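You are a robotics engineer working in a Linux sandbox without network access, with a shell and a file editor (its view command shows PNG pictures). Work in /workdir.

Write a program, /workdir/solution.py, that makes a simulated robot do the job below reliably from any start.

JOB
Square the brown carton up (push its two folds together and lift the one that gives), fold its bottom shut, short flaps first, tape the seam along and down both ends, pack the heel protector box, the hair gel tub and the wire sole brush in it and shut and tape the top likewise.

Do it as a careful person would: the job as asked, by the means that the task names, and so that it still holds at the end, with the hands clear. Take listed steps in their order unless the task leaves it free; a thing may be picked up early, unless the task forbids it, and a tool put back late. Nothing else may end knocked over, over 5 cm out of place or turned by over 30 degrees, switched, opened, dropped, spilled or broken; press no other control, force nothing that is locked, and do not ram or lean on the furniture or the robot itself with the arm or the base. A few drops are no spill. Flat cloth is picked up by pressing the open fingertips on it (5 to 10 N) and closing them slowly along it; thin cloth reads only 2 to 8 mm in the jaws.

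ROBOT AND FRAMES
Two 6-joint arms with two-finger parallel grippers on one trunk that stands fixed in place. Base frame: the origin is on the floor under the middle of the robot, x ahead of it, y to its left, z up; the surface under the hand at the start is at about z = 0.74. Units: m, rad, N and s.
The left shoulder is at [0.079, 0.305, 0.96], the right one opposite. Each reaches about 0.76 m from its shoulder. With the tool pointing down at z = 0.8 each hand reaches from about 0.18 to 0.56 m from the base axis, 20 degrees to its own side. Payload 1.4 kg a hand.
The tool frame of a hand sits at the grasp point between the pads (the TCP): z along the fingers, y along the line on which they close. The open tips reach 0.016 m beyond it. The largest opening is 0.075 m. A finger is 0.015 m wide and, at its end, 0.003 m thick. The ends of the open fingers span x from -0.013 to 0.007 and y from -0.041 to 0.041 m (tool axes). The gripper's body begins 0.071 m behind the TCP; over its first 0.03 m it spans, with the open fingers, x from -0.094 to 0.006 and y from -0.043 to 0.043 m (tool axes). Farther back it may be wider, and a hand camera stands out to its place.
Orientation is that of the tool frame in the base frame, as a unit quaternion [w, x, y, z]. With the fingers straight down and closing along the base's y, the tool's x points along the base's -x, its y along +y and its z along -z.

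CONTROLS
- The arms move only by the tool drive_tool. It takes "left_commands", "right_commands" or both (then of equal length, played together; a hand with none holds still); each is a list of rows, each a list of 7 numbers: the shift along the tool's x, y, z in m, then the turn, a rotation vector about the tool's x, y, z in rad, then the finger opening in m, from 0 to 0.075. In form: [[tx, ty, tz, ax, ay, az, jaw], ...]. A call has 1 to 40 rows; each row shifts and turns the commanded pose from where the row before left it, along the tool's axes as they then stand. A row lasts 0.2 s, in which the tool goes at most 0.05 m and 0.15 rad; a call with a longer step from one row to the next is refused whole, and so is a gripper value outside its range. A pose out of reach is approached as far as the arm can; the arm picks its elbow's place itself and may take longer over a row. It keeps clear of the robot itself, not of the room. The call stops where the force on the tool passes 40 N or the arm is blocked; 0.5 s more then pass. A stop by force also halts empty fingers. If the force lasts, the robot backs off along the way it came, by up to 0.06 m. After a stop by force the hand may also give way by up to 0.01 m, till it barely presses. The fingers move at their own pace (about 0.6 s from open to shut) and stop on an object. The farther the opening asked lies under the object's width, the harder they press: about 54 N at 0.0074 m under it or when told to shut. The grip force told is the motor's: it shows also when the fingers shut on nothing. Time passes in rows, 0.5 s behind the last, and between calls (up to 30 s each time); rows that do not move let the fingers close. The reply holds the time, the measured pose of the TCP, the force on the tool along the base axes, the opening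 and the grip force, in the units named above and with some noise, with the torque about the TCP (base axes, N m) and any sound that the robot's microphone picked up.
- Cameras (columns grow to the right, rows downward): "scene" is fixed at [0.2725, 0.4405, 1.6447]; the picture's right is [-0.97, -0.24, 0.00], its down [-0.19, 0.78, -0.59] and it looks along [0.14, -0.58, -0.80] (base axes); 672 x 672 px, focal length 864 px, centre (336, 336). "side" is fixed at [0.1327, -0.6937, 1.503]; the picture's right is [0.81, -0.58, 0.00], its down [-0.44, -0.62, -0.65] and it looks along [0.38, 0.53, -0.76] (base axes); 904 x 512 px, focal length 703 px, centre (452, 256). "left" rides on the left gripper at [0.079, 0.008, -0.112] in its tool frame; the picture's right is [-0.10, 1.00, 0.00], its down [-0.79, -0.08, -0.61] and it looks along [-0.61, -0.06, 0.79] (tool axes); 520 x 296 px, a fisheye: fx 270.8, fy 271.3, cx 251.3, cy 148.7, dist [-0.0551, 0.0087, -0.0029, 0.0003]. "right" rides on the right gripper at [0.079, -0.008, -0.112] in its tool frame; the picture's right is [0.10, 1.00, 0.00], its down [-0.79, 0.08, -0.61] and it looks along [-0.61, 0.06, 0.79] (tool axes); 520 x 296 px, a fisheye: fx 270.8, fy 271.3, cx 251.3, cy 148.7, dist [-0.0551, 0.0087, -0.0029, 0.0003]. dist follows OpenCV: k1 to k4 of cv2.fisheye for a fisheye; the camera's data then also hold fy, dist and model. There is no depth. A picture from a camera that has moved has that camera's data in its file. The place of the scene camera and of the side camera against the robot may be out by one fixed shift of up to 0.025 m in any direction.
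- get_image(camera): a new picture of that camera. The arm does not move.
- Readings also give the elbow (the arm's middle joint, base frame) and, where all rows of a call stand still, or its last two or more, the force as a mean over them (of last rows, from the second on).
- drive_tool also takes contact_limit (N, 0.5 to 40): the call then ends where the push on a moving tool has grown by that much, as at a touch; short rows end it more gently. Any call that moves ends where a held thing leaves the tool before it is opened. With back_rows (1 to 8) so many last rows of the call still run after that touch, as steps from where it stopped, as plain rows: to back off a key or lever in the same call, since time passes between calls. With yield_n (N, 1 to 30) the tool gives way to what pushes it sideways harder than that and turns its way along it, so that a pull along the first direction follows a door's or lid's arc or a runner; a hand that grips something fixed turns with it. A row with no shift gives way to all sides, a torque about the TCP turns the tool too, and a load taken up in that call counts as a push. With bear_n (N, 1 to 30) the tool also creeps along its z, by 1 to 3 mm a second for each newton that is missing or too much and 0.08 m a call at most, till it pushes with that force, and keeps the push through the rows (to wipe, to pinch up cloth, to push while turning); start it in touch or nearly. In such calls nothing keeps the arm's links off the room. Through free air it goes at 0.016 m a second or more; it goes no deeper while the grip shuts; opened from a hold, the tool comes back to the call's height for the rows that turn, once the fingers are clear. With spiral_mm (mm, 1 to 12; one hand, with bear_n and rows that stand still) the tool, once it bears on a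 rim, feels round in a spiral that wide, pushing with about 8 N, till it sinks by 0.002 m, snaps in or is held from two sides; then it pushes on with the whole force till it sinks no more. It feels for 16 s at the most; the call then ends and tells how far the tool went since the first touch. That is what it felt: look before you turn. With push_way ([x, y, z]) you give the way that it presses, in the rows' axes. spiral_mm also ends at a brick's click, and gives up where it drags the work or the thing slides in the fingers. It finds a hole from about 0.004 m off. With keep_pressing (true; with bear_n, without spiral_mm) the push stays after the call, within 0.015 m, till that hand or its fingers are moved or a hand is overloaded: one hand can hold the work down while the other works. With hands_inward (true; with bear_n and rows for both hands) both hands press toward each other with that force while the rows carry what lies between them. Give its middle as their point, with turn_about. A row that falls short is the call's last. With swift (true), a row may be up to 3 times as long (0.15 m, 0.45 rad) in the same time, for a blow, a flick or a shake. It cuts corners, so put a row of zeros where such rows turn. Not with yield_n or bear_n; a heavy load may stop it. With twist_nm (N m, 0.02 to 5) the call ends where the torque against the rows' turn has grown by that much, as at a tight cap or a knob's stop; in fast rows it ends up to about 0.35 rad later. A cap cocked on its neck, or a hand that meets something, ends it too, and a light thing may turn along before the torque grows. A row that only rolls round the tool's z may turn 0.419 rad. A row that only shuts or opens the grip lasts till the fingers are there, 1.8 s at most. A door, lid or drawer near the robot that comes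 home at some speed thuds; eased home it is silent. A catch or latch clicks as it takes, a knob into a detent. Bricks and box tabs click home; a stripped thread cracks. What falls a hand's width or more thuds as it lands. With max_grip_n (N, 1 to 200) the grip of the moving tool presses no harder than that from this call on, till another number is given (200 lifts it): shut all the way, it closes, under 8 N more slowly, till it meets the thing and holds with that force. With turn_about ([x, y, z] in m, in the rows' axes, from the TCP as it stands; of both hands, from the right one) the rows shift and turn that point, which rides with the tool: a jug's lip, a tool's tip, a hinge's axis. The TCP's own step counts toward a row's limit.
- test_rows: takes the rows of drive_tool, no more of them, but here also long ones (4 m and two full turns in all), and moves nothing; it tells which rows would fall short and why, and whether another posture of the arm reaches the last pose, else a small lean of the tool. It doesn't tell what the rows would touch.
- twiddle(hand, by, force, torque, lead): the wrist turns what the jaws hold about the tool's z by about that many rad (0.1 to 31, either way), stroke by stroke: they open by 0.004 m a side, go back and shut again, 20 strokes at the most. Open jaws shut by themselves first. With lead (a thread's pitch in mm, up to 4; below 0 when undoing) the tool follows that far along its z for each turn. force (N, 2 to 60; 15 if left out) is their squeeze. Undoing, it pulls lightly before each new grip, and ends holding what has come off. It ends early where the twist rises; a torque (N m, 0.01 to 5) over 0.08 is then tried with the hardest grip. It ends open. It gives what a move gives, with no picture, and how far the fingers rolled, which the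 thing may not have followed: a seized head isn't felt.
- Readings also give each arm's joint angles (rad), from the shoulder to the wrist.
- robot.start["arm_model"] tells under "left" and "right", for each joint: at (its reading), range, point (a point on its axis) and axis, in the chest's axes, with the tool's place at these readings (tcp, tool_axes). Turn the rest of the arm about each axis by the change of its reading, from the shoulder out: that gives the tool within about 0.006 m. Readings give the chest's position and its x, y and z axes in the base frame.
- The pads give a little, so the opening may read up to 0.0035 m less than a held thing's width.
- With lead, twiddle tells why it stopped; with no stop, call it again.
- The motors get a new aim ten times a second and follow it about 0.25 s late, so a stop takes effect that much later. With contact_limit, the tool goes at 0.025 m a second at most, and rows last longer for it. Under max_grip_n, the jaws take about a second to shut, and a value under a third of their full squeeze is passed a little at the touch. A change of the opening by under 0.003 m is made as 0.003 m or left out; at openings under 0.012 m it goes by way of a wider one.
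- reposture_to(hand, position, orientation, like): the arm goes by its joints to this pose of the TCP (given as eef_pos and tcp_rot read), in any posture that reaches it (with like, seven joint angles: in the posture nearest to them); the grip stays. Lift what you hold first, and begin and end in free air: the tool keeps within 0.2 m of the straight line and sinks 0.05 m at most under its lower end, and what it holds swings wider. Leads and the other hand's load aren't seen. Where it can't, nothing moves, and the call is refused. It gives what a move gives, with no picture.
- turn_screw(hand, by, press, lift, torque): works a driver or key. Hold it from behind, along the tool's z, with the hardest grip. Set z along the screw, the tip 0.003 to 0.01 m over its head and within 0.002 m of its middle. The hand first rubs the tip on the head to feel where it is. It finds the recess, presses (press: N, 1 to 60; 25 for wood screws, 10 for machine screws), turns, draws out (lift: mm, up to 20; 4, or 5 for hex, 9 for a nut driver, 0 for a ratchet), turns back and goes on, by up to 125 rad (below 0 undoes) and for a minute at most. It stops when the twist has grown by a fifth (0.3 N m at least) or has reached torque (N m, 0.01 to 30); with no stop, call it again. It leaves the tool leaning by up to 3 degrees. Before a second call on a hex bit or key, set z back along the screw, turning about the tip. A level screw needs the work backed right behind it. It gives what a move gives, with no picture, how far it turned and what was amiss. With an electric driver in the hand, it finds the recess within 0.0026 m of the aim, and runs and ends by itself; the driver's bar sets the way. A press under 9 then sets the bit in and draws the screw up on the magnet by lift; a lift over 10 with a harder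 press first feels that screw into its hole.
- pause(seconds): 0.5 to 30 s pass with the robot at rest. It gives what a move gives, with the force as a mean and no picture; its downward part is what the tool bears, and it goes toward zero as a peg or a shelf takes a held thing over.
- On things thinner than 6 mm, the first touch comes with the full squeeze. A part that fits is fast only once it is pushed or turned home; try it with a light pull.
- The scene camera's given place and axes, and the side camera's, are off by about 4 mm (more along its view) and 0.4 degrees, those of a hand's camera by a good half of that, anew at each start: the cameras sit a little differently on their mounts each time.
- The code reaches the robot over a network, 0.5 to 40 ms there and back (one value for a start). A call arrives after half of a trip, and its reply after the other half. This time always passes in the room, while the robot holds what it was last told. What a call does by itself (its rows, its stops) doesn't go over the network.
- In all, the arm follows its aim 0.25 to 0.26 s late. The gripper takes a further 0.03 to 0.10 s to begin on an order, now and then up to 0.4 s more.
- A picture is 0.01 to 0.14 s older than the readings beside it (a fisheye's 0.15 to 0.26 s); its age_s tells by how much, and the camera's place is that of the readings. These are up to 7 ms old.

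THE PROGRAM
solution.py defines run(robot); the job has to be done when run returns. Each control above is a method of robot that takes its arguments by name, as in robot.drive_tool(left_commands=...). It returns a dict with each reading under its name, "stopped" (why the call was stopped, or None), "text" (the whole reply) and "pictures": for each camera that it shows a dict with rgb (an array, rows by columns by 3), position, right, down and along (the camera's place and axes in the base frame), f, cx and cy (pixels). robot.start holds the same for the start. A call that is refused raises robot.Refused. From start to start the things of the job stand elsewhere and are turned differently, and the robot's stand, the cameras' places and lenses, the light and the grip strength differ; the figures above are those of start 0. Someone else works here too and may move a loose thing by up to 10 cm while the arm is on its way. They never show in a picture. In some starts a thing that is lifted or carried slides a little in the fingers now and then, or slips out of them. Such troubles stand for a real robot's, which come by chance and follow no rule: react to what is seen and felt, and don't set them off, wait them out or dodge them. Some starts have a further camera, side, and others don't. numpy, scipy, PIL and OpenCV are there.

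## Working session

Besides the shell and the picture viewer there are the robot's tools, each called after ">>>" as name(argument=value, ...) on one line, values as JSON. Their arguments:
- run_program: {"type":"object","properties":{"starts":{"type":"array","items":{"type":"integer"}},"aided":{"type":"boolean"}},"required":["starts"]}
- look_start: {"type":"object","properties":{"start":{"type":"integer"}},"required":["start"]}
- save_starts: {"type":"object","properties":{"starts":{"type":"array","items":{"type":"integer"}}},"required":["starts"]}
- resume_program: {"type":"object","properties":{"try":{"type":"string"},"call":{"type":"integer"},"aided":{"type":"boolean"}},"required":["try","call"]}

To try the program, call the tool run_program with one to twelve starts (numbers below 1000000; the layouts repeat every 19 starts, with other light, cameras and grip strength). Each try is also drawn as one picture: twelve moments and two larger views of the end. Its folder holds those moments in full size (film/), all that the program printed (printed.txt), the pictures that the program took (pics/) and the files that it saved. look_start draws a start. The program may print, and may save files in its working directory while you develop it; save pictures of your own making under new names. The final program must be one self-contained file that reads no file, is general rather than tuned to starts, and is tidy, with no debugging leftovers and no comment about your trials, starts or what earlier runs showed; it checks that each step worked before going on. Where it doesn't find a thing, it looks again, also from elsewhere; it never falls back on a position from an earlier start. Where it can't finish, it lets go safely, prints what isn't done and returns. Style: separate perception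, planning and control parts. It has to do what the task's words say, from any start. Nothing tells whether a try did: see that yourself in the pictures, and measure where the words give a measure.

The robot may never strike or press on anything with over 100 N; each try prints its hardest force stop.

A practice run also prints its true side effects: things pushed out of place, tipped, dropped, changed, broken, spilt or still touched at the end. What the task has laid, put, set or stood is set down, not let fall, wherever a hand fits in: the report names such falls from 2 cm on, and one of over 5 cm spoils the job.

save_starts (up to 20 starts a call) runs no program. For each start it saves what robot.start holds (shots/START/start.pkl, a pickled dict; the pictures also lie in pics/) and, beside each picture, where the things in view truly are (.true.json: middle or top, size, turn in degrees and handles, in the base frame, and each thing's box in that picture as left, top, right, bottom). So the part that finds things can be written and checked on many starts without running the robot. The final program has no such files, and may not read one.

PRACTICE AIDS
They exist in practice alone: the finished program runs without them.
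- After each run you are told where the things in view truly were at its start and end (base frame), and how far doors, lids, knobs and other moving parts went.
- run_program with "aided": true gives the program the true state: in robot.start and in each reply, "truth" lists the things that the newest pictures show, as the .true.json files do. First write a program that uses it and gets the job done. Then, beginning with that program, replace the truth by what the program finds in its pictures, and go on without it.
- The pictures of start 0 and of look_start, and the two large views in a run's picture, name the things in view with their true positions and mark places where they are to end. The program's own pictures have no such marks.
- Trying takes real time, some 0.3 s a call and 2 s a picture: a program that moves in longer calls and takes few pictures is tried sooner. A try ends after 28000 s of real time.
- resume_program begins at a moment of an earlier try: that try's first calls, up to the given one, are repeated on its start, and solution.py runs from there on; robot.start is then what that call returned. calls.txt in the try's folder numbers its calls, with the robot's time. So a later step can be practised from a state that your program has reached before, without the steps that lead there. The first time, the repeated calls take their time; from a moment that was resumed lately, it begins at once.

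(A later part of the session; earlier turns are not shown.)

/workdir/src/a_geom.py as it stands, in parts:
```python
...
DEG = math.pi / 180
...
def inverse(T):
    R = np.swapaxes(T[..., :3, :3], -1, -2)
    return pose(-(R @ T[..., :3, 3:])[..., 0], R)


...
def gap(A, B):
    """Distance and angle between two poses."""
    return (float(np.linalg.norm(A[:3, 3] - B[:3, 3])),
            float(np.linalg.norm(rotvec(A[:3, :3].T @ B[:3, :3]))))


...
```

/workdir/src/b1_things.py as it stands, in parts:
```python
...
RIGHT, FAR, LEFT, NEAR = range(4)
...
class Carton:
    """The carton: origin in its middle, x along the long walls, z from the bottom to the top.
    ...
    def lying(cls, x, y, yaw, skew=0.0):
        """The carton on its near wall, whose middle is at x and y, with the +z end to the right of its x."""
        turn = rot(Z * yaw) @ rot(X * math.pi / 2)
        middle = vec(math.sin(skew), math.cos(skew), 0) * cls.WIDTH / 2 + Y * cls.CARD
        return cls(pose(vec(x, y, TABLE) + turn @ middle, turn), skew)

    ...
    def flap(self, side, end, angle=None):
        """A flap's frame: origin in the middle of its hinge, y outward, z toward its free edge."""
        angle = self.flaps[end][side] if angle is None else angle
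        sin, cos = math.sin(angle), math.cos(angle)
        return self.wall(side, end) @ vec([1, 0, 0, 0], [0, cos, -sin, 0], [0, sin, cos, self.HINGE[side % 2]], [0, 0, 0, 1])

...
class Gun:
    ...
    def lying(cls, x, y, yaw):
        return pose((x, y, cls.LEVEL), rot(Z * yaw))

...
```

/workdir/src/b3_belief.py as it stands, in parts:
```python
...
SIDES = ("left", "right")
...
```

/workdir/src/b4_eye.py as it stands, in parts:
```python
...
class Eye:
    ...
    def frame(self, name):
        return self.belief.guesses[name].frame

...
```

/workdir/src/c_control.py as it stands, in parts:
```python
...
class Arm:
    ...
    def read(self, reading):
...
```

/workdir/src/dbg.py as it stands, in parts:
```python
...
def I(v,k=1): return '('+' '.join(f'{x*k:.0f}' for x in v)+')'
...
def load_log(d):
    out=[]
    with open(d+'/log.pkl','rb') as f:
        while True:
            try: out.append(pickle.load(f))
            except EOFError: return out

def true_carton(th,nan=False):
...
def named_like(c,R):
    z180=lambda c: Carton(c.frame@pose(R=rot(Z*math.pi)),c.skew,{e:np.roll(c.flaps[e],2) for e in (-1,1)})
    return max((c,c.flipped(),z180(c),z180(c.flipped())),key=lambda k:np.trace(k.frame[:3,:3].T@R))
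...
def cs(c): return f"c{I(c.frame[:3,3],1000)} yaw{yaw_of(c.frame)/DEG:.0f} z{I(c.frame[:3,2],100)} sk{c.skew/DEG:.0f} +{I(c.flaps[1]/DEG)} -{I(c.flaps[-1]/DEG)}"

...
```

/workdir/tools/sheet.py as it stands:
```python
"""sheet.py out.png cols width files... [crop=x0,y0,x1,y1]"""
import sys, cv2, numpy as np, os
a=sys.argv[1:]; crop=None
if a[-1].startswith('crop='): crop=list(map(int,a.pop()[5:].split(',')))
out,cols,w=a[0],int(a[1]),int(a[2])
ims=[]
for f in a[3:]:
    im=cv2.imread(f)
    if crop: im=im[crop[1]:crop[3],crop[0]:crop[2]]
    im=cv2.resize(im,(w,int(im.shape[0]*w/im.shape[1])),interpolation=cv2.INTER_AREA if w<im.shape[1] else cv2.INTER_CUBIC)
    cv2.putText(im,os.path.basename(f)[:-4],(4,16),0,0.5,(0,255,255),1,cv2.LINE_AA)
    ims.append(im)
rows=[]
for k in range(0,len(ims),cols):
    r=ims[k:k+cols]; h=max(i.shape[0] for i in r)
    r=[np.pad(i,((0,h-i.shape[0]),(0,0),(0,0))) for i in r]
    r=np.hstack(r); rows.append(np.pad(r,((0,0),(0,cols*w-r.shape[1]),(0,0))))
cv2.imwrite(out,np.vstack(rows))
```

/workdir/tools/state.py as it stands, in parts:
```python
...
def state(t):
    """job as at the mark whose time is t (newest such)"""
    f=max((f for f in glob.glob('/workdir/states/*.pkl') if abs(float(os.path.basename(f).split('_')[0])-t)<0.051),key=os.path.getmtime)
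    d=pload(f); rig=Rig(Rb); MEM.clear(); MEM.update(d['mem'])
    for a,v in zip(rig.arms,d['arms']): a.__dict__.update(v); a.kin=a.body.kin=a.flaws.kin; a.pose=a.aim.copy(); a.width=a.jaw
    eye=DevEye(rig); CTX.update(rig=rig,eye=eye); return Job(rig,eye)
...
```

```bash
cd /workdir; cat src/dbg.py exp/all.py tools/mk.sh tools/dry.py tools/state.py
```

```text
# ---- development helpers
import pickle, sys, os, json
np.set_printoptions(precision=4, suppress=True, linewidth=200)
MEM={}
import io
class _P(pickle.Pickler):
    def persistent_id(s,o): return o.__name__ if isinstance(o,type) and globals().get(o.__name__) is o and o.__module__==__name__ else None
    def reducer_override(s,o):
        if type(o).__module__==__name__ and not isinstance(o,type) and hasattr(o,'__dict__') and not callable(o): return (object.__new__,(type(o),),o.__dict__)
        return NotImplemented
class _U(pickle.Unpickler):
    def persistent_load(s,n): return globals()[n]
def pdump(o,f):
    with open(f,'wb') as h: _P(h).dump(o)
def pload(f):
    with open(f,'rb') as h: return _U(h).load()
def _key(r):
    return '/workdir/states/'+'_'.join(str(v) for v in [r['time_s'],*r['left_eef_pos'],*r['right_eef_pos']])+'.pkl'
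def mark(rig,tag=''):
    """remember the bookkeeping so that a try can be resumed here"""
    rig.rest(); MEM['n']=rig.robot.n
    pdump(dict(arms=[{k:v for k,v in a.__dict__.items() if k not in ('kin','body','pose','force','moment','width','q','reading','stance')} for a in rig.arms],mem=MEM),_key(rig.reply))
    print(f"<{tag}t{rig.reply['time_s']} c{rig.robot.n}>",end=' ')
class Counter:
    def __init__(s,r): s._r=r; s.n=0; s.start=r.start; s.Refused=r.Refused; s.truths={}
    def __getattr__(s,k):
        f=getattr(s._r,k)
        def g(**kw):
            s.n+=1
            r=f(**kw)
            if k=='get_image': s.truths[kw['camera']]=things(r)
            return r
        return g
def get_rig(robot):
    robot=Counter(robot)
    rig=Rig(robot, robot.start.get('arm_model') or pickle.load(open('/workdir/shots/0/start.pkl','rb'))['arm_model'])
    r=robot.start; now=np.array([r['time_s'],*r['left_eef_pos'],*r['right_eef_pos']])
    cand=sorted((np.linalg.norm((np.array(f[:-4].split('_'),float)-now)*([0.002]+[1]*6)),-os.path.getmtime('/workdir/states/'+f),f) for f in os.listdir('/workdir/states'))
    if r['time_s']>0: print('resume at',now,'nearest',cand[0][0])
    if r['time_s']>0 and cand[0][0]<0.03:
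        d=pload('/workdir/states/'+cand[0][2])
        if 'arms' in d:
            for a,v in zip(rig.arms,d['arms']): a.__dict__.update(v); a.kin=a.body.kin=a.flaws.kin; a.read(r)
        else:
            for a,t,j in zip(rig.arms,d['told'],d['jaw']): a.told=t; a.aim=t; a.jaw=j
        MEM.update(d['mem']); robot.n=MEM.get('n',0)
    return rig
def tip_pose(p,R):
    return pose(np.array(p)-0.016*R[:,2],R)
def flat_frame(th):
    c=th['brown carton']
    return pose([c['centre'][0],c['centre'][1],0.74],rot(Z*c['yaw']*DEG))
def things(reply):
    t=reply.get('truth')
    if t is None: return {}
    if isinstance(t,dict): t=t.get('things',t)
    return {x['name']:x for x in t}
def tr(rig, names=None):
    th=things(rig.reply)
    out=[]
    c=th.get('brown carton')
    w=th.get('brown carton left wall') or th.get('brown carton right wall')
    if w and w['now']>60: out.append(box_str(th))
    elif c: out.append(f"C{c['centre']} y{c['yaw']:.0f} t{c['tilt']}".replace(', ',' '))
    g=lambda n: f"{th['brown carton '+n]['now']:.0f}" if 'brown carton '+n in th else '?'
    if th:
        out.append('W '+g('left wall')+' '+g('right wall'))
        for e in ('bottom','top'): out.append(e[0]+' '+' '.join(g(f'{s} {e} flap') for s in ('left','right','front','back')))
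    for n in names or []:
        if n in th: out.append(f"{n.split()[-1]} {th[n]['centre']} y{th[n]['yaw']} t{th[n].get('tilt')}".replace(', ',' '))
    return '|'.join(out)
def I(v,k=1): return '('+' '.join(f'{x*k:.0f}' for x in v)+')'
def st(rig, tag, arms=None, names=None):
    s=f"[{tag}] "
    for a in (rig.arms if arms is None else arms):
        d=a.pose[:3,3]-a.aim[:3,3]
        s+=f"{a.side[0].upper()}{I(a.pose[:3,3],1000)} lag{I(d,1000)} F{I(a.force)} "
    extra=''
    print(s+tr(rig,names), ('STOP '+str(rig.reply['stopped'])[:80]) if rig.reply.get('stopped') else '', extra or '')
_n=[0]
def snap(rig, tag, *cams):
    for c in cams:
        r=rig.robot.get_image(camera=c)
        if 'truth' in r: rig.reply=dict(rig.reply, truth=r['truth'])
        p=r['pictures'][c]
        _n[0]+=1
        cv2.imwrite(f"s{_n[0]:03d}_{tag}_{c}.png", p['rgb'][:,:,::-1])
        pickle.dump(dict(pic=p, truth=things(r), q={a.side:a.q for a in rig.arms}, pose={a.side:a.pose for a in rig.arms}), open(f"s{_n[0]:03d}_{tag}_{c}.pkl",'wb'))

LOG=[]
_follow=Rig.follow
def _logged(self,*a,**k):
    for arm,p in a[0].items():
        m=min(arm.flaws.nominal.margin(arm.loaded(*(s if isinstance(s,tuple) else (s,NO_FORCE)))) for s in p)
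        if m<0.01: print('!!MARGIN',arm.side,round(m,3))
    r=_follow(self,*a,**k)
    extra=[l for l in self.reply['text'].split('\n') if not l.startswith(('time_s','left_','right_','chest','left joints allow','right joints allow')) and 'stops so far' not in l]
    extra=[l for l in extra if l.strip()!='heard: rip']
    if extra: print('  <'+' | '.join(extra).replace('heard: ','').replace('; the commanded pose is now the measured one','').replace('stopped in ','')[:150]+'>',end='')
    LOG.append(dict(t=self.reply['time_s'],stop=r,truth=things(self.reply),**{x.side:dict(told=x.told.copy(),aim=x.aim.copy(),text=self.reply['text'],pose=x.pose.copy(),q=x.q.copy(),F=x.force.copy(),M=x.moment.copy(),w=x.width) for x in self.arms}))
    with open('log.pkl','ab') as f: pickle.dump(LOG[-1],f)
    return r
Rig.follow=_logged
def load_log(d):
    out=[]
    with open(d+'/log.pkl','rb') as f:
        while True:
            try: out.append(pickle.load(f))
            except EOFError: return out

def true_carton(th,nan=False):
    NAMES={0:'right',1:'front',2:'left',3:'back'}
    g=lambda n: th.get('brown carton'+n)
    w=g(' left wall') or g(' right wall')
    ang=w['now'] if w else 180-g(' back wall')['now'] if g(' back wall') else None
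    if ang is None: return None
    c=Carton(np.eye(4),(ang-90)*DEG); A=[];B=[]
    for s,n in NAMES.items():
        t=g('' if n=='front' else f' {n} wall')
        if t: A.append(apply(c.wall(s),[0,0.0018,0])); B.append(t['centre'])
        for e,en in ((-1,'bottom'),(1,'top')):
            t=g(f' {n} {en} flap')
            if t: A.append(c.flap(s,e)[:3,3]); B.append(t['pivot']); c.flaps[e][s]=t['now']*DEG
            elif nan: c.flaps[e][s]=np.nan
    A=np.array(A);B=np.array(B)
    if len(A)<3 or np.linalg.svd(A-A.mean(0))[1][1]<0.03: return None
    R=Rotation.align_vectors(B-B.mean(0),A-A.mean(0))[0].as_matrix()
    c.frame=pose(B.mean(0)-R@A.mean(0),R)
    return c
def box_str(th):
    c=true_carton(th)
    return '?' if c is None else f"box{I(c.frame[:3,3],1000)} yaw{yaw_of(c.frame)/DEG:.0f} up{I(c.frame[:3,2],100)}"
def true_blocks(th, carton=True, skip=()):
    out=[]
    for n,t in th.items():
        if 'size' in t and 'centre' in t and not n.startswith('brown') and n not in skip:
            out.append(Block(pose(t['centre'],rot(Z*t['yaw']*DEG)),t['size']))
    if carton and true_carton(th): out+=list(true_carton(th).panels().values())
    return out
def see(rig,cams=('scene','side')):
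    """merge what the fixed cameras truly show into MEM['th']"""
    th={k:v for k,v in MEM.get('th',{}).items() if not k.startswith('brown')}
    for c in cams:
        try: th.update(things(rig.robot.get_image(camera=c)))
        except rig.robot.Refused: pass
    MEM['th']=th; rig.reply=dict(rig.reply,truth=list(th.values()))
    return th
def why(arm,stages,jaw,k=3):
    """which stage, ball and block bind the best reachable candidates"""
    m=np.min([arm.margin(s.poses,s.push) for s in stages],0); ok=np.flatnonzero(m>0.05)
    if not len(ok): print('no reach; best',m.max(),[round(float(arm.margin(s.poses,s.push).max()),2) for s in stages]); return
    B=[arm.body.balls(arm.kin.joints(s.poses[ok]),arm.held(jaw)) for s in stages]
    room=np.array([s.space.room(b) for s,b in zip(stages,B)])
    for j in np.argsort(-room.min(0))[:k]:
        i=room[:,j].argmin(); d=stages[i].space.distances(B[i][j][2:]); w=np.unravel_index(d.argmin(),d.shape)
        print(' z',I(stages[i].poses[ok[j]][:3,2],100),'x',I(stages[i].poses[ok[j]][:3,0],100),'rooms',I(room[:,j],1000),'ball,block',int(w[0]),int(w[1]),I([d.min()],1000))

def named_like(c,R):
    z180=lambda c: Carton(c.frame@pose(R=rot(Z*math.pi)),c.skew,{e:np.roll(c.flaps[e],2) for e in (-1,1)})
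    return max((c,c.flipped(),z180(c),z180(c.flipped())),key=lambda k:np.trace(k.frame[:3,:3].T@R))
def true_sheet(th):
    F=flat_frame(th); return Carton.lying(F[0,3],F[1,3],yaw_of(F),88*DEG)
def cs(c): return f"c{I(c.frame[:3,3],1000)} yaw{yaw_of(c.frame)/DEG:.0f} z{I(c.frame[:3,2],100)} sk{c.skew/DEG:.0f} +{I(c.flaps[1]/DEG)} -{I(c.flaps[-1]/DEG)}"

NAMES={'gun':'red tape gun','board':'goods board',**{g.name:g.name for g in GOODS}}
def true_frame(th,name):
    t=th.get(NAMES[name])
    return t and pose(t['centre']-Z*t['size'][2]/2*(name!='gun'),rot(Z*t['yaw']*DEG))
def carton_error(c,th):
    t=true_carton(th,True)
    if t is None: return None,None
    t=named_like(t,c.frame[:3,:3])
    return t,np.concatenate([(c.frame[:3,3]-t.frame[:3,3])*1000,[gap(c.frame,t.frame)[1]/DEG,(c.skew-t.skew)/DEG],np.nan_to_num(c.flaps[1]-t.flaps[1])/DEG])
def errors(eye,th,every=False):
    s=''
    for n in (TUB.name,'board'):
        if eye.knows(n) and true_frame(th,n) is not None and eye.fit.support(n)[0]>0.4: CTX['gauge']=(eye.frame(n)-true_frame(th,n))[:3,3]*(1,1,0)
    g=CTX.get('gauge',np.zeros(3))
    for n,t in eye.belief.things().items():
        t=t.moved(shifted(t.frame,-g))
        sup=eye.fit.support(n); tag=f"[{sup[0]:.2f} {sup[1]}]"
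        if n=='carton':
            T,e=carton_error(t,th)
            if T is not None and (every or np.abs(e[:3]).max()>3.5 or e[3]>2 or abs(e[4])>3 or np.abs(e[5:]).max()>7): s+=f" C{I(e[:3])}{e[3]:.0f} sk{e[4]:.0f} {I(e[5:])}"+tag
        elif true_frame(th,n) is not None:
            T=true_frame(th,n); d=t.frame[:3,3]-T[:3,3]; a=wrap(2*(yaw_of(t.frame)-yaw_of(T)))/2/DEG if 'tub' not in n else 0
            if every or (np.abs(d).max()>(0.009 if n=='gun' else 0.005) or abs(a)>4) and sup[1]: s+=f" {n.split()[-1]}{I(d,1000)}{a:.0f}"+tag
    return s.replace('-0','0')
class DevEye(Eye):
    """the real eye, with records and a comparison with the truth"""
    def __init__(s,rig):
        if 'eye' in MEM: s.rig=rig; s.fit=None; s.__dict__.update(MEM['eye'])
        else: Eye.__init__(s,rig)
    def save(s): MEM['eye']={k:v for k,v in s.__dict__.items() if k not in ('rig','fit')}
    def digest(s,views,sought=(),held=None):
        th={}
        for v in views: th.update(s.rig.robot.truths.get(v.name,{}))
        import inspect
        rec=dict(t=s.rig.reply['time_s'],step=[x.function for x in inspect.stack(0)[2:6]],prior=s.belief,last_seen=s.last_seen,sought=list(sought),held=held,truth=th,views=[],tools={a.side:a.pose for a in s.rig.arms})
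        for v in views:
            w=copy.copy(v); w.rgb=cv2.imencode('.png',v.rgb.astype(np.uint8))[1]; w.free=cv2.imencode('.png',v.free)[1]; rec['views'].append(w)
        with open('sights.pkl','ab') as f: _P(f).dump(rec)
        Eye.digest(s,views,sought,held); s.th=th
        e=errors(s,th)
        if e: print(f"  EYE@{rec['t']:.0f}"+e)
        if th: s.rig.reply=dict(s.rig.reply,truth=list(th.values()))

CTX={}
def DBG(*a): print(*a)
def MARK(): CTX['eye'].save(); mark(CTX['rig'])
def SHOW(tag):
    rig=CTX['rig']; th=things(rig.reply)
    c=true_carton(th); old=CTX['eye'].carton
    if c is not None and old is not None: c=named_like(c,CTX.get('R',old.frame[:3,:3])); CTX['R']=c.frame[:3,:3]
    print(f'[{tag}]',cs(c).replace('z(0 0 100)','').replace('-0 ','0 ').replace('-0)','0)').replace('z(0 0 100)','').split(' -(')[0] if c else '?')
def get_job(robot):
    rig=get_rig(robot); eye=DevEye(rig); CTX.update(rig=rig,eye=eye); return Job(rig,eye)
def ROLLER():
    R=CTX['rig'].right; c=CTX['eye'].carton
    print(I((apply(R.pose,R.point)-apply(R.aim,R.point))@c.frame[:3,:3],1000)+I(R.force@c.frame[:3,:3]),end=' ')
def GOOD(g):
    t=CTX['eye'].th.get(g.name); c=CTX['eye'].carton
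    print('   good',(I(apply(inverse(c.frame),t['centre'])+Z*(0.0446-g.size[2]/2),1000),round(wrap(t['yaw']*DEG-yaw_of(c.frame))/DEG),t.get('tilt')) if t else '?')
V2=[0]
def DBG2(*a):
    if V2[0]: print('   ',*a)
def run(robot):
    j=get_job(robot)
    try: j.do()
    except Trouble as e: print('TROUBLE',e)
#!/bin/bash
# usage: mk.sh exp/foo.py  -> builds an experiment as solution.py
cd /workdir
cat $(ls src/[a-d]_*.py src/[a-d][0-9]_*.py 2>/dev/null | sort) src/dbg.py "$@" > solution.py
python3 -m py_compile solution.py
"""dry run of the steps with ideal outcomes and random flaws: python3 tools/dry.py 0 4 ... (start = layout + 19*seed)"""
exec(open('/workdir/tools/state.py').read())
import sys,traceback
GUNS={1:(0.40,-0.48,-8),2:(0.55,-0.449,14),4:(0.459,-0.564,-11),7:(0.41,-0.55,0),8:(0.5,-0.5,-20),9:(0.48,-0.53,8),10:(0.55,-0.65,3),11:(0.55,-0.6,-10),12:(0.57,-0.595,7),13:(0.55,-0.54,0),14:(0.4,-0.45,-12),15:(0.53,-0.5,10)}
class Mock:
    Refused=KeyError; n=0; t=0.0
    def __init__(s,i): s.start=start(i)
    def reply(s): s.n+=1; return dict(s.start,stopped=None,text='heard: snap',time_s=s.t)
    def drive_tool(s,**k):
        for h in ('left_commands','right_commands'):
            if h in k:
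                r=np.array(k[h]); assert 1<=len(r)<=40 and np.linalg.norm(r[:,:3],axis=1).max()<=0.05 and np.linalg.norm(r[:,3:6],axis=1).max()<=0.15,(h,np.linalg.norm(r[:,:3],axis=1).max(),np.linalg.norm(r[:,3:6],axis=1).max())
        s.t+=0.5+0.2*len(r); return s.reply()
    def pause(s,**k): return s.reply()
    def reposture_to(s,**k): return s.reply()
NEAREST={}
def ideal(self,*a,**k):
    for arm,p in a[0].items():
        m=min(arm.flaws.nominal.margin(arm.loaded(*(x if isinstance(x,tuple) else (x,NO_FORCE)))) for x in p)
        if m<0.01: print('!!MARGIN',arm.side,round(m,3),traceback.extract_stack()[-3].name,end=' ')
        if CTX['eye'].clutter:
            d=Obstacles(CTX['eye'].clutter).distances(arm.body.balls(arm.kin.joints(np.array([x[0] if isinstance(x,tuple) else x for x in p])),arm.held())).min()
            if d<NEAREST.get('d',9): NEAREST.update(d=round(d,3),at=[f.name for f in traceback.extract_stack()[-5:-2]])
    r=_follow(self,*a,**k)
    for x in self.arms: x.pose=x.aim.copy(); x.q=x.kin.joints(x.aim); x.width=max(x.jaw,0.0036 if not len(x.cargo) else 0.03)
    return r
Rig.follow=ideal
Rig.note=lambda self,r: setattr(self,'reply',r) or r
class Ideal(Eye):
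    def __init__(s,rig,i):
        Eye.__init__(s,rig); s.th=th=truth(i%19)
        if 'red tape gun' not in th: x,y,a=GUNS[i%19]; th['red tape gun']=dict(centre=vec(x,y,0.769),yaw=a,size=[.3,.13,.058])
        s.expect(true_sheet(th) if 'brown carton' in th else Carton.lying(0.37,-0.06,-108*DEG,88*DEG))
        for n in NAMES:
            if NAMES[n] in th: Eye.set_down(s,n,true_frame(th,n))
        s.clutter=true_blocks(th,False,NAMES.values())
        rng=np.random.default_rng(i)
        for a in rig.arms:
            if i>=19: a.calibrate(a.flaws.nudged(Flaws.SPREAD*rng.normal(0,0.9,19)))
    def look(s,*a,**k): pass
    def seen(s,*a): return True
    def lost(s,*a): return False
    def set_down(s,name,goal): Eye.set_down(s,name,goal); print('[put',name[:4],end='] ')
    def see_held(s,name,arm,hold): return hold
def SHOW(*a): pass
REC=MARK=GOOD=ROLLER=DBG=SHOW
if __name__=='__main__':
  for i in map(int,sys.argv[1:]):
    r=Mock(i%19); rig=Rig(r); eye=Ideal(rig,i); CTX.update(rig=rig,eye=eye); j=Job(rig,eye); t0=time.time(); NEAREST.clear()
    print(i,*[I((a.flaws.numbers[3:6])/DEG) for a in rig.arms],end=' ')
    try: j.do(); print('done',r.n,'calls',round(r.t),'s; cpu',round(time.time()-t0),NEAREST if NEAREST.get('d',1)<0.02 else '')
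    except Trouble as e: print('TROUBLE',e,[f.name for f in traceback.extract_tb(e.__traceback__)][2:])
    except KeyError as e: print('missing',e)
exec(open('/workdir/tools/layouts.py').read().split("if __name__")[0])
import time
class Rb: start=start(0)
def state(t):
    """job as at the mark whose time is t (newest such)"""
    f=max((f for f in glob.glob('/workdir/states/*.pkl') if abs(float(os.path.basename(f).split('_')[0])-t)<0.051),key=os.path.getmtime)
    d=pload(f); rig=Rig(Rb); MEM.clear(); MEM.update(d['mem'])
    for a,v in zip(rig.arms,d['arms']): a.__dict__.update(v); a.kin=a.body.kin=a.flaws.kin; a.pose=a.aim.copy(); a.width=a.jaw
    eye=DevEye(rig); CTX.update(rig=rig,eye=eye); return Job(rig,eye)
_choose=choose
VERB=[0]
def choose(arm,stages,jaw,cost=0.0,least=0.0):
    p=_choose(arm,stages,jaw,cost,least)
    if p is None and VERB[0]: print(arm.side); why(arm,stages,jaw,1)
    return p
```

View /workdir/runs/093_start7/film/10_137s.png

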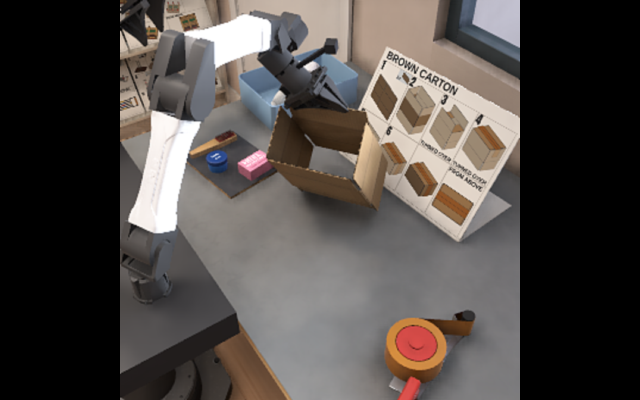

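```bash
cd /workdir; cat runs/093_start7/printed.txt | tail -20; cat > tmp/q.py <<'E'
exec(open('/workdir/tools/state.py').read())
L=load_log('runs/093_start7')
for e in L:
    if 118<e['t']<150:
        c=true_carton(e['truth']) if e['truth'] else None
        s=f"{e['t']:.1f} "
        for side in SIDES:
            a=e[side]
            s+=f"{side[0]} {I(a['pose'][:3,3],1000)} lag{I(a['pose'][:3,3]-a['aim'][:3,3],1000)} {gap(a['pose'],a['aim'])[1]/DEG:.0f}d z{I(a['pose'][:3,2],100)} y{I(a['pose'][:3,1],100)} F{I(a['F'])} w{a['w']*1000:.1f} | " if side=='left' else ''
        print(s, cs(c) if c else '')
E
python3 tmp/q.py; ls runs/093_start7/film
```

```text
gun (0.43, 0.0384, 0.054)
took gun 0.0217 (-57 19 21)
<t59.6 c59> slid (427 -201) -100 for (435 -195) -99 (-45 -0) (0 0)
<t85.5 c77> wider -0.013
[squared] c(427 -202 808) yaw-100 z(-98 17 0) sk8 +(0 1 0 0)
<t124.4 c113> carry right c(440 -210 854) yaw-56 z(0 0 100) sk8 +(-0 -1 0 1) -(-1 -1 -0 -1) (0.15, 0.0222, 0.0222)
[free] c(546 -210 808) yaw-77 z(-97 -23 0) sk8 +(0 12 0 0)
<t155.0 c131> TROUBLE the right hand cannot get there
120.6 l (333 303 1043) lag(3 3 3) 0d z(35 -44 -83) y(78 62 0) F(2 -1 2) w74.9 |  c(427 -202 808) yaw-100 z(98 -17 -0) sk-8 +(-0 0 1 0) -(-0 0 0 1)
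122.1 l (333 303 1042) lag(3 3 2) 0d z(35 -44 -83) y(78 62 -0) F(1 -0 1) w74.9 |  c(427 -202 808) yaw-100 z(98 -17 -0) sk-8 +(-0 0 1 0) -(-0 0 0 1)
128.0 l (332 302 1042) lag(3 3 2) 0d z(35 -44 -83) y(78 62 -0) F(1 0 1) w74.9 |  c(427 -202 808) yaw-100 z(98 -17 -0) sk-8 +(-0 0 1 0) -(-0 0 0 1)
128.7 l (332 302 1042) lag(3 3 2) 0d z(35 -44 -83) y(78 62 -0) F(0 -0 0) w74.9 |  c(427 -202 808) yaw-100 z(98 -17 -0) sk-8 +(-0 0 1 0) -(-0 0 0 1)
130.2 l (332 302 1042) lag(3 3 2) 0d z(35 -44 -83) y(78 62 -0) F(0 -1 0) w74.9 |  c(441 -217 806) yaw-105 z(97 -26 -0) sk-18 +(-0 0 1 0) -(-0 0 0 2)
131.3 l (332 302 1042) lag(3 3 2) 0d z(35 -44 -83) y(78 62 -0) F(1 0 1) w74.9 |  c(447 -215 808) yaw-104 z(97 -25 -5) sk-18 +(-0 3 1 0) -(-0 0 0 -11)
133.3 l (332 302 1042) lag(3 3 2) 0d z(35 -44 -83) y(78 62 -0) F(1 -1 1) w74.9 |  c(446 -215 876) yaw-95 z(93 -14 -33) sk-18 +(-0 1 1 0) -(-0 0 0 -0)
137.4 l (332 302 1042) lag(3 3 2) 0d z(35 -44 -83) y(78 62 -0) F(2 0 -0) w74.9 |  c(531 -195 874) yaw-61 z(50 19 -85) sk7 +(-0 9 1 0) -(-0 0 0 -14)
138.3 l (332 302 1042) lag(3 3 2) 0d z(35 -44 -83) y(78 62 -0) F(1 -0 1) w74.9 |  c(528 -198 870) yaw-58 z(52 26 -81) sk10 +(-0 9 2 0) -(-0 0 0 -19)
139.1 l (332 302 1042) lag(3 3 2) 0d z(35 -44 -83) y(78 62 -0) F(1 1 0) w74.9 |  c(518 -203 868) yaw-58 z(57 30 -76) sk12 +(-0 9 2 0) -(-0 0 0 -26)
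140.4 l (332 303 1042) lag(3 3 2) 0d z(35 -44 -83) y(78 62 -0) F(1 -0 0) w74.9 |  c(516 -204 866) yaw-56 z(58 34 -74) sk14 +(-0 9 2 0) -(-0 0 0 -28)
141.8 l (332 303 1042) lag(2 3 2) 0d z(35 -44 -83) y(78 62 -0) F(1 -0 1) w74.9 |  c(546 -210 808) yaw-77 z(97 23 0) sk-8 +(-0 -0 1 -0) -(-0 0 -0 12)
143.1 l (332 303 1042) lag(2 3 2) 0d z(35 -44 -83) y(78 62 -0) F(1 -1 1) w74.9 |  c(546 -210 808) yaw-77 z(97 23 0) sk-8 +(-0 -0 1 -0) -(-0 0 -0 12)
148.1 l (332 303 1042) lag(2 3 2) 0d z(35 -44 -83) y(78 62 -0) F(1 -1 1) w74.9 |  c(546 -210 808) yaw-77 z(97 23 0) sk-8 +(-0 -0 1 -0) -(-0 0 -0 12)
00_0s.png
01_11s.png
02_24s.png
03_30s.png
04_40s.png
05_54s.png
06_72s.png
07_91s.png
08_107s.png
09_121s.png
10_137s.png
11_155s.png
```

```bash
cd /workdir; sed -i "s/if side=='left' else ''/if side=='right' else ''/; s/118<e\['t'\]<150/127<e['t']<143/" tmp/q.py; python3 tmp/q.py; python3 tools/sheet.py tmp/a.png 2 640 runs/093_start7/film/09_121s.png runs/093_start7/film/10_137s.png runs/093_start7/film/11_155s.png runs/093_start7/film/00_0s.png
```

```text
128.0 r (292 -209 904) lag(2 1 0) 1d z(60 -76 -26) y(-33 7 -94) F(1 1 1) w50.0 |  c(427 -202 808) yaw-100 z(98 -17 -0) sk-8 +(-0 0 1 0) -(-0 0 0 1)
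128.7 r (289 -211 904) lag(-1 -1 -1) 1d z(59 -77 -25) y(-33 5 -94) F(1 2 -3) w50.0 |  c(427 -202 808) yaw-100 z(98 -17 -0) sk-8 +(-0 0 1 0) -(-0 0 0 1)
130.2 r (321 -250 888) lag(-2 2 -2) 1d z(59 -77 -25) y(-33 5 -94) F(-1 2 -1) w50.0 |  c(441 -217 806) yaw-105 z(97 -26 -0) sk-18 +(-0 0 1 0) -(-0 0 0 2)
131.3 r (324 -249 890) lag(2 3 -1) 2d z(60 -76 -24) y(-29 7 -95) F(-1 0 0) w2.8 |  c(447 -215 808) yaw-104 z(97 -25 -5) sk-18 +(-0 3 1 0) -(-0 0 0 -11)
133.3 r (354 -257 982) lag(-1 2 -8) 2d z(70 -69 -20) y(-35 -9 -93) F(-0 4 -2) w2.4 |  c(446 -215 876) yaw-95 z(93 -14 -33) sk-18 +(-0 1 1 0) -(-0 0 0 -0)
137.4 r (552 -214 1015) lag(18 16 29) 14d z(48 -48 -74) y(-83 -51 -22) F(-2 -0 4) w3.2 |  c(531 -195 874) yaw-61 z(50 19 -85) sk7 +(-0 9 1 0) -(-0 0 0 -14)
138.3 r (547 -218 1012) lag(13 11 26) 9d z(44 -48 -76) y(-83 -54 -14) F(3 4 13) w3.5 |  c(528 -198 870) yaw-58 z(52 26 -81) sk10 +(-0 9 2 0) -(-0 0 0 -19)
139.1 r (535 -225 1011) lag(0 5 25) 5d z(39 -51 -77) y(-84 -54 -6) F(-4 0 13) w3.8 |  c(518 -203 868) yaw-58 z(57 30 -76) sk12 +(-0 9 2 0) -(-0 0 0 -26)
140.4 r (529 -226 1002) lag(-5 4 54) 4d z(39 -49 -78) y(-82 -57 -5) F(-1 5 27) w3.8 |  c(516 -204 866) yaw-56 z(58 34 -74) sk14 +(-0 9 2 0) -(-0 0 0 -28)
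141.8 r (502 -252 925) lag(-32 -22 -22) 15d z(17 -63 -75) y(-78 -55 28) F(-3 -1 7) w50.0 |  c(546 -210 808) yaw-77 z(97 23 0) sk-8 +(-0 -0 1 -0) -(-0 0 -0 12)
```

View /workdir/tmp/a.png

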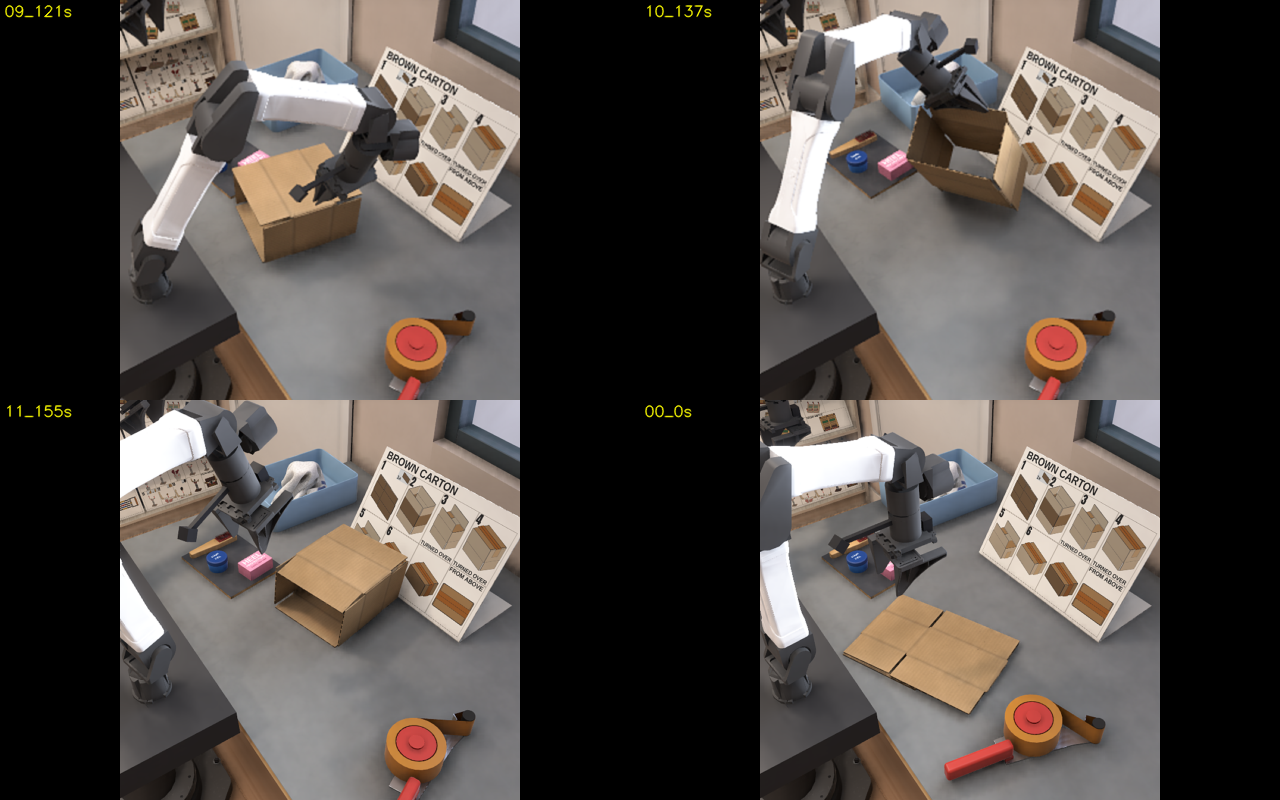

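```bash
cd /workdir; cat > tmp/q.py <<'E'
exec(open('/workdir/tools/state.py').read())
for run,lo,hi in (('runs/093_start7',127,141),('runs/093_start0',100,160),('runs/093_start2',100,160)):
  L=load_log(run); print(run); R=Carton.lying(0.43,-0.2,-100*DEG).frame[:3,:3]
  for k,e in enumerate(L):
    for side in SIDES:
      a=e[side]
      if lo<e['t']<hi and (0.002<a['w']<0.0045 or (k+1<len(L) and 0.002<L[k+1][side]['w']<0.0045)):
        c=true_carton(e['truth']) if e['truth'] else None
        if c is None: continue
        c=named_like(c,R); R=c.frame[:3,:3]
        if run[-1]!='7' and c.frame[2,2]>0.99 and L[k-2][side]['w']>0.01: break
        H=inverse(c.flap(FAR,1))@a['pose']
        print(f"{e['t']:.1f} {side[0]} tcp in flap {I(H[:3,3],1000)} z{I(H[:3,2],100)} y{I(H[:3,1],100)} x{I(H[:3,0],100)} w{a['w']*1000:.1f}",cs(c).split(' -(')[0])
E
python3 tmp/q.py
```

```text
runs/093_start7
130.2 r tcp in flap (43 23 58) z(59 -27 -76) y(4 -93 36) x(81 24 54) w50.0 c(441 -217 806) yaw-105 z(-97 26 0) sk18 +(-0 2 0 0)
131.3 r tcp in flap (44 2 68) z(59 -4 -81) y(1 -100 6) x(81 4 58) w2.8 c(447 -215 808) yaw-104 z(-97 25 5) sk18 +(-0 -11 0 0)
133.3 r tcp in flap (45 1 67) z(59 -1 -81) y(-0 -100 1) x(81 0 59) w2.4 c(446 -215 876) yaw-95 z(-93 14 33) sk18 +(-0 -0 0 0)
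137.4 r tcp in flap (47 -0 67) z(58 -6 -81) y(2 -100 9) x(81 6 58) w3.2 c(531 -195 874) yaw-61 z(-50 -19 85) sk-7 +(-0 -14 0 0)
138.3 r tcp in flap (48 0 66) z(59 -11 -80) y(2 -99 14) x(81 10 58) w3.5 c(528 -198 870) yaw-58 z(-52 -26 81) sk-10 +(-0 -19 0 0)
139.1 r tcp in flap (48 0 66) z(59 -13 -80) y(2 -98 18) x(81 12 58) w3.8 c(518 -203 868) yaw-58 z(-57 -30 76) sk-12 +(-0 -26 0 0)
140.4 r tcp in flap (47 -2 59) z(59 -14 -79) y(2 -98 19) x(81 12 58) w3.8 c(516 -204 866) yaw-56 z(-58 -34 74) sk-14 +(-0 -28 0 0)
runs/093_start0
119.3 r tcp in flap (51 22 58) z(57 -28 -77) y(0 -94 34) x(82 19 54) w49.5 c(468 -224 808) yaw-96 z(-99 11 -0) sk12 +(-0 1 0 0)
120.4 r tcp in flap (51 0 67) z(56 -4 -83) y(0 -100 5) x(83 3 56) w2.7 c(471 -225 810) yaw-97 z(-99 13 7) sk13 +(-0 -10 0 0)
122.4 r tcp in flap (51 1 67) z(56 -1 -83) y(-0 -100 1) x(83 0 56) w2.7 c(467 -223 878) yaw-89 z(-94 3 33) sk14 +(-0 -0 0 0)
126.5 r tcp in flap (53 1 65) z(55 -1 -83) y(-0 -100 1) x(83 0 55) w2.7 c(444 -210 870) yaw-56 z(-3 1 100) sk13 +(-0 -1 0 0)
127.8 r tcp in flap (52 1 64) z(58 -0 -81) y(-1 -100 -0) x(81 -1 58) w2.7 c(449 -210 856) yaw-56 z(1 2 100) sk13 +(-0 2 0 0)
152.4 r tcp in flap (71 -39 29) z(53 72 -45) y(-74 14 -65) x(40 -68 -61) w2.7 c(436 -219 854) yaw-47 z(0 0 100) sk8 +(41 -3 0 0)
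153.1 r tcp in flap (71 -39 29) z(53 72 -45) y(-74 14 -65) x(40 -68 -61) w2.7 c(436 -219 854) yaw-47 z(0 0 100) sk8 +(41 -3 0 0)
154.0 r tcp in flap (71 -39 29) z(53 72 -45) y(-74 14 -65) x(40 -68 -61) w2.7 c(436 -219 854) yaw-47 z(0 0 100) sk8 +(41 -3 0 0)
155.0 r tcp in flap (71 -38 29) z(54 72 -45) y(-74 14 -66) x(41 -68 -61) w2.7 c(436 -219 854) yaw-47 z(-0 -0 100) sk8 +(41 -3 1 0)
156.0 r tcp in flap (70 -38 28) z(54 72 -45) y(-74 14 -66) x(42 -68 -60) w2.7 c(435 -219 854) yaw-48 z(-0 -0 100) sk8 +(42 -3 11 0)
156.7 r tcp in flap (70 -38 28) z(54 72 -44) y(-73 14 -67) x(42 -68 -60) w2.7 c(435 -221 854) yaw-48 z(-0 -0 100) sk8 +(42 -3 13 0)
157.6 r tcp in flap (69 -38 28) z(54 72 -44) y(-73 14 -67) x(42 -68 -60) w2.7 c(435 -222 854) yaw-48 z(0 0 100) sk8 +(42 -3 35 -2)
158.6 r tcp in flap (69 -37 28) z(54 72 -44) y(-73 13 -67) x(42 -68 -60) w2.7 c(435 -223 854) yaw-49 z(0 0 100) sk7 +(42 -3 53 -6)
159.7 r tcp in flap (69 -37 29) z(53 72 -45) y(-73 12 -67) x(43 -68 -59) w2.7 c(436 -225 854) yaw-49 z(0 0 100) sk7 +(42 -2 59 -7)
runs/093_start2
124.6 r tcp in flap (8 22 64) z(41 -30 -86) y(-2 -95 32) x(91 12 39) w49.8 c(454 -214 808) yaw-93 z(-100 5 0) sk7 +(-0 1 0 0)
125.8 r tcp in flap (7 -2 70) z(40 -6 -92) y(-1 -100 6) x(92 2 40) w2.9 c(456 -215 811) yaw-94 z(-100 7 6) sk9 +(-0 -10 0 0)
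127.7 r tcp in flap (9 1 71) z(40 -1 -92) y(-0 -100 1) x(92 0 40) w2.6 c(460 -210 880) yaw-86 z(-95 -5 31) sk9 +(-0 -0 0 0)
131.8 r tcp in flap (10 4 70) z(38 -1 -92) y(-0 -100 1) x(92 0 38) w2.6 c(441 -206 865) yaw-56 z(-0 -7 100) sk9 +(-0 -2 0 0)
132.5 r tcp in flap (11 3 70) z(39 -1 -92) y(-1 -100 1) x(92 -0 39) w2.6 c(441 -209 867) yaw-56 z(0 -6 100) sk9 +(-0 -2 0 0)
133.8 r tcp in flap (11 3 68) z(38 -0 -92) y(-0 -100 -0) x(92 -0 38) w2.6 c(449 -214 854) yaw-56 z(1 0 100) sk11 +(-0 2 0 0)
155.9 r tcp in flap (65 -37 29) z(53 72 -45) y(-75 15 -65) x(40 -68 -62) w2.6 c(436 -220 854) yaw-47 z(0 0 100) sk8 +(40 -3 0 0)
156.8 r tcp in flap (65 -37 29) z(53 72 -45) y(-75 15 -65) x(40 -68 -62) w2.6 c(436 -220 854) yaw-47 z(0 0 100) sk8 +(40 -3 0 0)
157.8 r tcp in flap (65 -37 30) z(53 72 -45) y(-75 15 -65) x(40 -68 -62) w2.6 c(436 -220 854) yaw-47 z(0 0 100) sk8 +(41 -4 0 0)
158.7 r tcp in flap (65 -37 29) z(54 72 -44) y(-74 14 -66) x(41 -68 -61) w2.6 c(436 -221 854) yaw-47 z(0 0 100) sk8 +(41 -3 8 0)
159.6 r tcp in flap (63 -36 28) z(55 72 -42) y(-72 16 -67) x(42 -67 -61) w2.6 c(436 -228 854) yaw-48 z(0 0 100) sk8 +(43 -4 24 -1)
```

```bash
cd /workdir; sed -n 95,191p src/a_geom.py; sed -n 1,100p src/b3_belief.py; grep -h -o "<[^>]*left the[^>]*>\|<[^>]*would meet[^>]*>\|<[^>]*blocked[^>]*>\|<[^>]*leant[^>]*>" runs/0[6-9]*/printed.txt | cut -c1-170 | sed 's/[0-9.]\+/N/g' | sort | uniq -c | sort -rn | head -8
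```

```text
def hand(yaw=0.0, pitch=0.0, lean=0.0):
    """Fingers down, facing yaw; then their tips swung forward (pitch) and to the left (lean)."""
    return rot(Z * yaw) @ rot(X * lean) @ rot(-Y * pitch) @ np.diag([-1.0, 1.0, -1.0])


class Kinematics:
    """Closed-form model of one arm, with the measures that the robot tells."""

    def __init__(self, model, chest):
        used = [0, 1, 3, 4, 5, 6]
        self.at = np.array(model["at"])[used]
        self.limits = np.array(model["range"])[used]
        self.points = np.array(model["point"])[used] + chest
        self.axes = np.array([unit(a) for a in np.array(model["axis"])[used]])
        self.twists = np.zeros((6, 4, 4))
        self.twists[:, :3, :3] = np.cross(np.eye(3), self.axes[:, None])
        self.twists[:, :3, 3] = np.cross(self.points, self.axes)
        self.home = pose(np.array(model["tcp"]) + chest,
                         Rotation.from_matrix(np.array(model["tool_axes"]).T).as_matrix())
        base, shoulder, elbow, wrist, _, roll = self.points
        along = self.home[:3, 2]
        centre = roll + along * ((self.points[4] - roll) @ along)
        self.centre = apply(inverse(self.home), centre)
        self.base = base
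        self.shoulder = (np.linalg.norm((shoulder - base)[:2]), shoulder[2])
        self.links = [np.linalg.norm(b - a) for a, b in ((shoulder, elbow), (elbow, wrist), (wrist, centre))]
        self.signs, self.zero, self.stand = np.ones(6), np.zeros(6), np.eye(4)
        angles = self._angles(self.home)[0]
        for i in range(6):
            moved = self.forward(self.at + 0.05 * np.eye(6)[i])
            self.signs[i] = np.sign(self._angles(moved)[0][i] - angles[i])
        self.zero = self.at - self.signs * angles

    def mended(self, stand, offsets):
        """The model of the same arm moved as a whole, and with joints that are turned farther than they read."""
        other = copy.copy(self)
        other.stand, other.at, other.zero = stand, self.at - offsets, self.zero - offsets
        return other

    def frames(self, q):
        """The rigid motion of every link away from the posture of the model."""
        turns = (q - self.at)[..., None, None]
        steps = np.eye(4) + np.sin(turns) * self.twists + (1 - np.cos(turns)) * (self.twists @ self.twists)
        steps[..., 0, :, :] = self.stand @ steps[..., 0, :, :]
        for i in range(1, 6):
            steps[..., i, :, :] = steps[..., i - 1, :, :] @ steps[..., i, :, :]
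        return steps

    def forward(self, q):
        return self.frames(q)[..., -1, :, :] @ self.home

    def jacobian(self, q, point):
        """Six columns: how a point on the tool shifts (top) and the tool turns (bottom) with each joint."""
        frames = self.frames(q)
        axis = (frames[..., :3, :3] @ self.axes[:, :, None])[..., 0]
        on_axis = (frames[..., :3, :3] @ self.points[:, :, None])[..., 0] + frames[..., :3, 3]
        return np.swapaxes(np.concatenate([np.cross(axis, point[..., None, :] - on_axis), axis], -1), -1, -2)

    def burden(self, q, cargo_at=(0, 0, 0), cargo=0.0):
        """The torque on each joint from the weight of the links and of a cargo."""
        frames, tool = self.frames(q), self.forward(q)
        weights = [(1, apply(frames[1], self.points[2]), 12), (2, apply(frames[2], self.points[3]), 5),
                   (3, apply(frames[3], self.points[4]), 4), (5, apply(tool, (-0.01, 0, -0.11)), 9), (5, apply(tool, cargo_at), cargo)]
        return -sum(self.jacobian(q, point)[2] * (np.arange(6) <= link) * weight for link, point, weight in weights)

    def _angles(self, T):
        """Angles of the links in the arm's plane, and how much stretch is left (m)."""
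        T = inverse(self.stand) @ T
        centre = apply(T, self.centre) - self.base * vec(1, 1, 0)
        heading = np.arctan2(centre[..., 1], centre[..., 0])
        local = rot(-heading[..., None] * Z) @ T[..., :3, :3]
        x, z = local[..., 0], local[..., 2]
        third = np.arctan2(z[..., 0], z[..., 2]) % (2 * math.pi)
        swing = np.arcsin(np.clip(z[..., 1], -1, 1))
        normal = np.cos(third)[..., None] * X - np.sin(third)[..., None] * Z
        roll = np.arctan2((np.cross(normal, x) * z).sum(-1), (normal * x).sum(-1))
        a, b, c = self.links
        r = np.hypot(centre[..., 0], centre[..., 1]) - self.shoulder[0] - c * np.sin(third)
        h = centre[..., 2] - self.shoulder[1] - c * np.cos(third)
        d = np.hypot(r, h)
        bend = np.arccos(np.clip((d * d - a * a - b * b) / (2 * a * b), -1, 1))
        first = np.arctan2(r, h) - np.arctan2(b * np.sin(bend), a + b * np.cos(bend))
        return np.stack([heading, first, bend, wrap(third - first - bend), swing, roll], -1), a + b - d

    def joints(self, T):
        return self.zero + self.signs * self._angles(T)[0]

    def slack(self, q):
        """How far (rad) a posture is from the nearest joint limit, or from a straight elbow."""
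        return np.minimum(np.minimum(q - self.limits[:, 0], self.limits[:, 1] - q).min(-1), q[..., 2] - 0.3)

    def margin(self, T):
        """The slack at a tool pose; below 0 the pose is out of reach."""
        angles, stretch = self._angles(T)
        return np.minimum(self.slack(self.zero + self.signs * angles), 50 * stretch - 0.1)


class Flaws:
    """How far an arm and its camera truly are from what its motors read.

    The numbers are the offsets of the six joints, the error of the fingertips in a middling posture, the tilt of the
    whole arm, how much two wrist joints sag for each N m, and a shift and a turn of the camera on the hand.
    """

    EXPECTED = np.concatenate([vec(-0.4, 0.3, 0, 0, 0, 0) * DEG, (0, 0, 0), (0, -0.015), (0.009, 0.017), np.zeros(6)])
    SPREAD = np.concatenate([vec(0.5, 0.7, 0.6, 3.5, 2.5, 2.8) * DEG, [0.003] * 3, (0.006, 0.01), (0.003, 0.005), [0.002] * 3, [0.005] * 3])

    def __init__(self, nominal, numbers=EXPECTED, middling=None):
        if middling is None:
            q = nominal.joints(pose((0.4, nominal.base[1], 0.85), hand()))
            middling = q, nominal.forward(q)[:3, 3], nominal.burden(q)
        self.nominal, self.numbers, self.middling = nominal, numbers, middling
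        offsets, error, tilt, sag, camera = np.split(numbers, (6, 9, 11, 13))
        self.sag, self.camera = vec(0, 0.001, 0.0005, *sag, 0), nudged(np.eye(4), camera)
        q, place, burden = middling
        stand = pose(R=rot((*tilt, 0)))
        self.kin = nominal.mended(shifted(stand, place + error - (stand @ nominal.forward(q + offsets + self.sag * burden))[:3, 3]), offsets)

    def nudged(self, change):
        return Flaws(self.nominal, self.numbers + change, self.middling)

    def true(self, T, q, burden):
        """Where a frame on the hand truly is, if it is read at T in a stance: the joints' angles and their burden."""
        return self.kin.forward(q + self.sag * burden) @ inverse(self.nominal.forward(q)) @ T


class Belief:
    """The best guess at each camera and each thing, by name, and one covariance for all of their numbers."""

    def __init__(self):
        self.guesses, self.spans, self.covariance = {}, {}, np.zeros((0, 0))

    def without(self, name):
        other = Belief()
        for key, guess in self.guesses.items():
            if key != name:
                other.guesses[key] = guess
                first = sum(map(len, other.spans.values()))
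                other.spans[key] = first + np.arange(len(self.spans[key]))
        kept = np.concatenate([self.spans[key] for key in other.spans] + [np.zeros(0, int)])
        other.covariance = self.covariance[np.ix_(kept, kept)]
        return other

    def with_(self, name, guess, spread):
        """The belief with a fresh guess, whose numbers may be off by about so much."""
        other = self.without(name)
        other.guesses[name], other.spans[name] = guess, len(other.covariance) + np.arange(len(spread))
        other.covariance = linalg.block_diag(other.covariance, np.diag(np.square(spread)))
        return other

    def loosened(self, name, spread):
        other = self.without(None)
        other.covariance[other.spans[name], other.spans[name]] += np.square(spread)
        return other

    def nudged(self, change):
        other = copy.copy(self)
        other.guesses = {name: guess.nudged(change[self.spans[name]]) for name, guess in self.guesses.items()}
        return other

    def pinned(self, name, number, change, doubt):
        """The belief once it is known, but for a doubt, by how much one number has to change."""
        column = self.covariance[:, self.spans[name][number]]
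        gain = column / (column[self.spans[name][number]] + doubt ** 2)
        other = self.nudged(gain * change)
        other.covariance = self.covariance - np.outer(gain, column)
        return other

    def spread(self, name):
        return np.sqrt(np.diag(self.covariance)[self.spans[name]])

    def things(self):
        return {name: guess for name, guess in self.guesses.items() if name not in CAMERAS}


SIDES = ("left", "right")
CAMERAS = ("scene", "side", *SIDES)


def camera_pose(guess, view):
    return guess.frame if view.stance is None else guess.true(view.told, *view.stance) @ guess.camera


def frames_of(thing):
    return np.array([block.frame for block in thing.blocks()])


def twists(frames, guess, count):
    """For each of the frames of a guess, six rows: how it shifts and turns about the origin with each of its numbers."""
    moves = np.stack([frames(guess.nudged(1e-5 * step)) for step in np.eye(count)], -3) @ inverse(frames(guess))[..., None, :, :]
    return np.swapaxes(moves[..., (0, 1, 2, 2, 0, 1), (3, 3, 3, 1, 2, 0)], -1, -2) / 1e-5


class Fit:
    """A belief, changed so that the edges of its things fall on the edges in some views.
     15 <stopped in row N (left hand): the arm was blocked; the commanded pose is now the measured one>
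     13 <the right forearm leant on something, up to N N>
     13 <left hand out of reach, approached as far as the arm can: row N (row N: the arm would meet the other arm; short by N m and N rad)>
      6 <row N (left hand): the arm was blocked>
      5 <row N (left hand): the arm was blocked (arm near the other arm)>
      2 <right hand out of reach, approached as far as the arm can: row N (row N: the arm would meet the other arm; short by N m and N rad)>
      2 <left hand out of reach, approached as far as the arm can: row N (row N: the arm would meet the robot's body; short by N m and N rad)>
      1 <stopped in row N (left hand): the held thing left the tool; the commanded pose is now the measured one>
```

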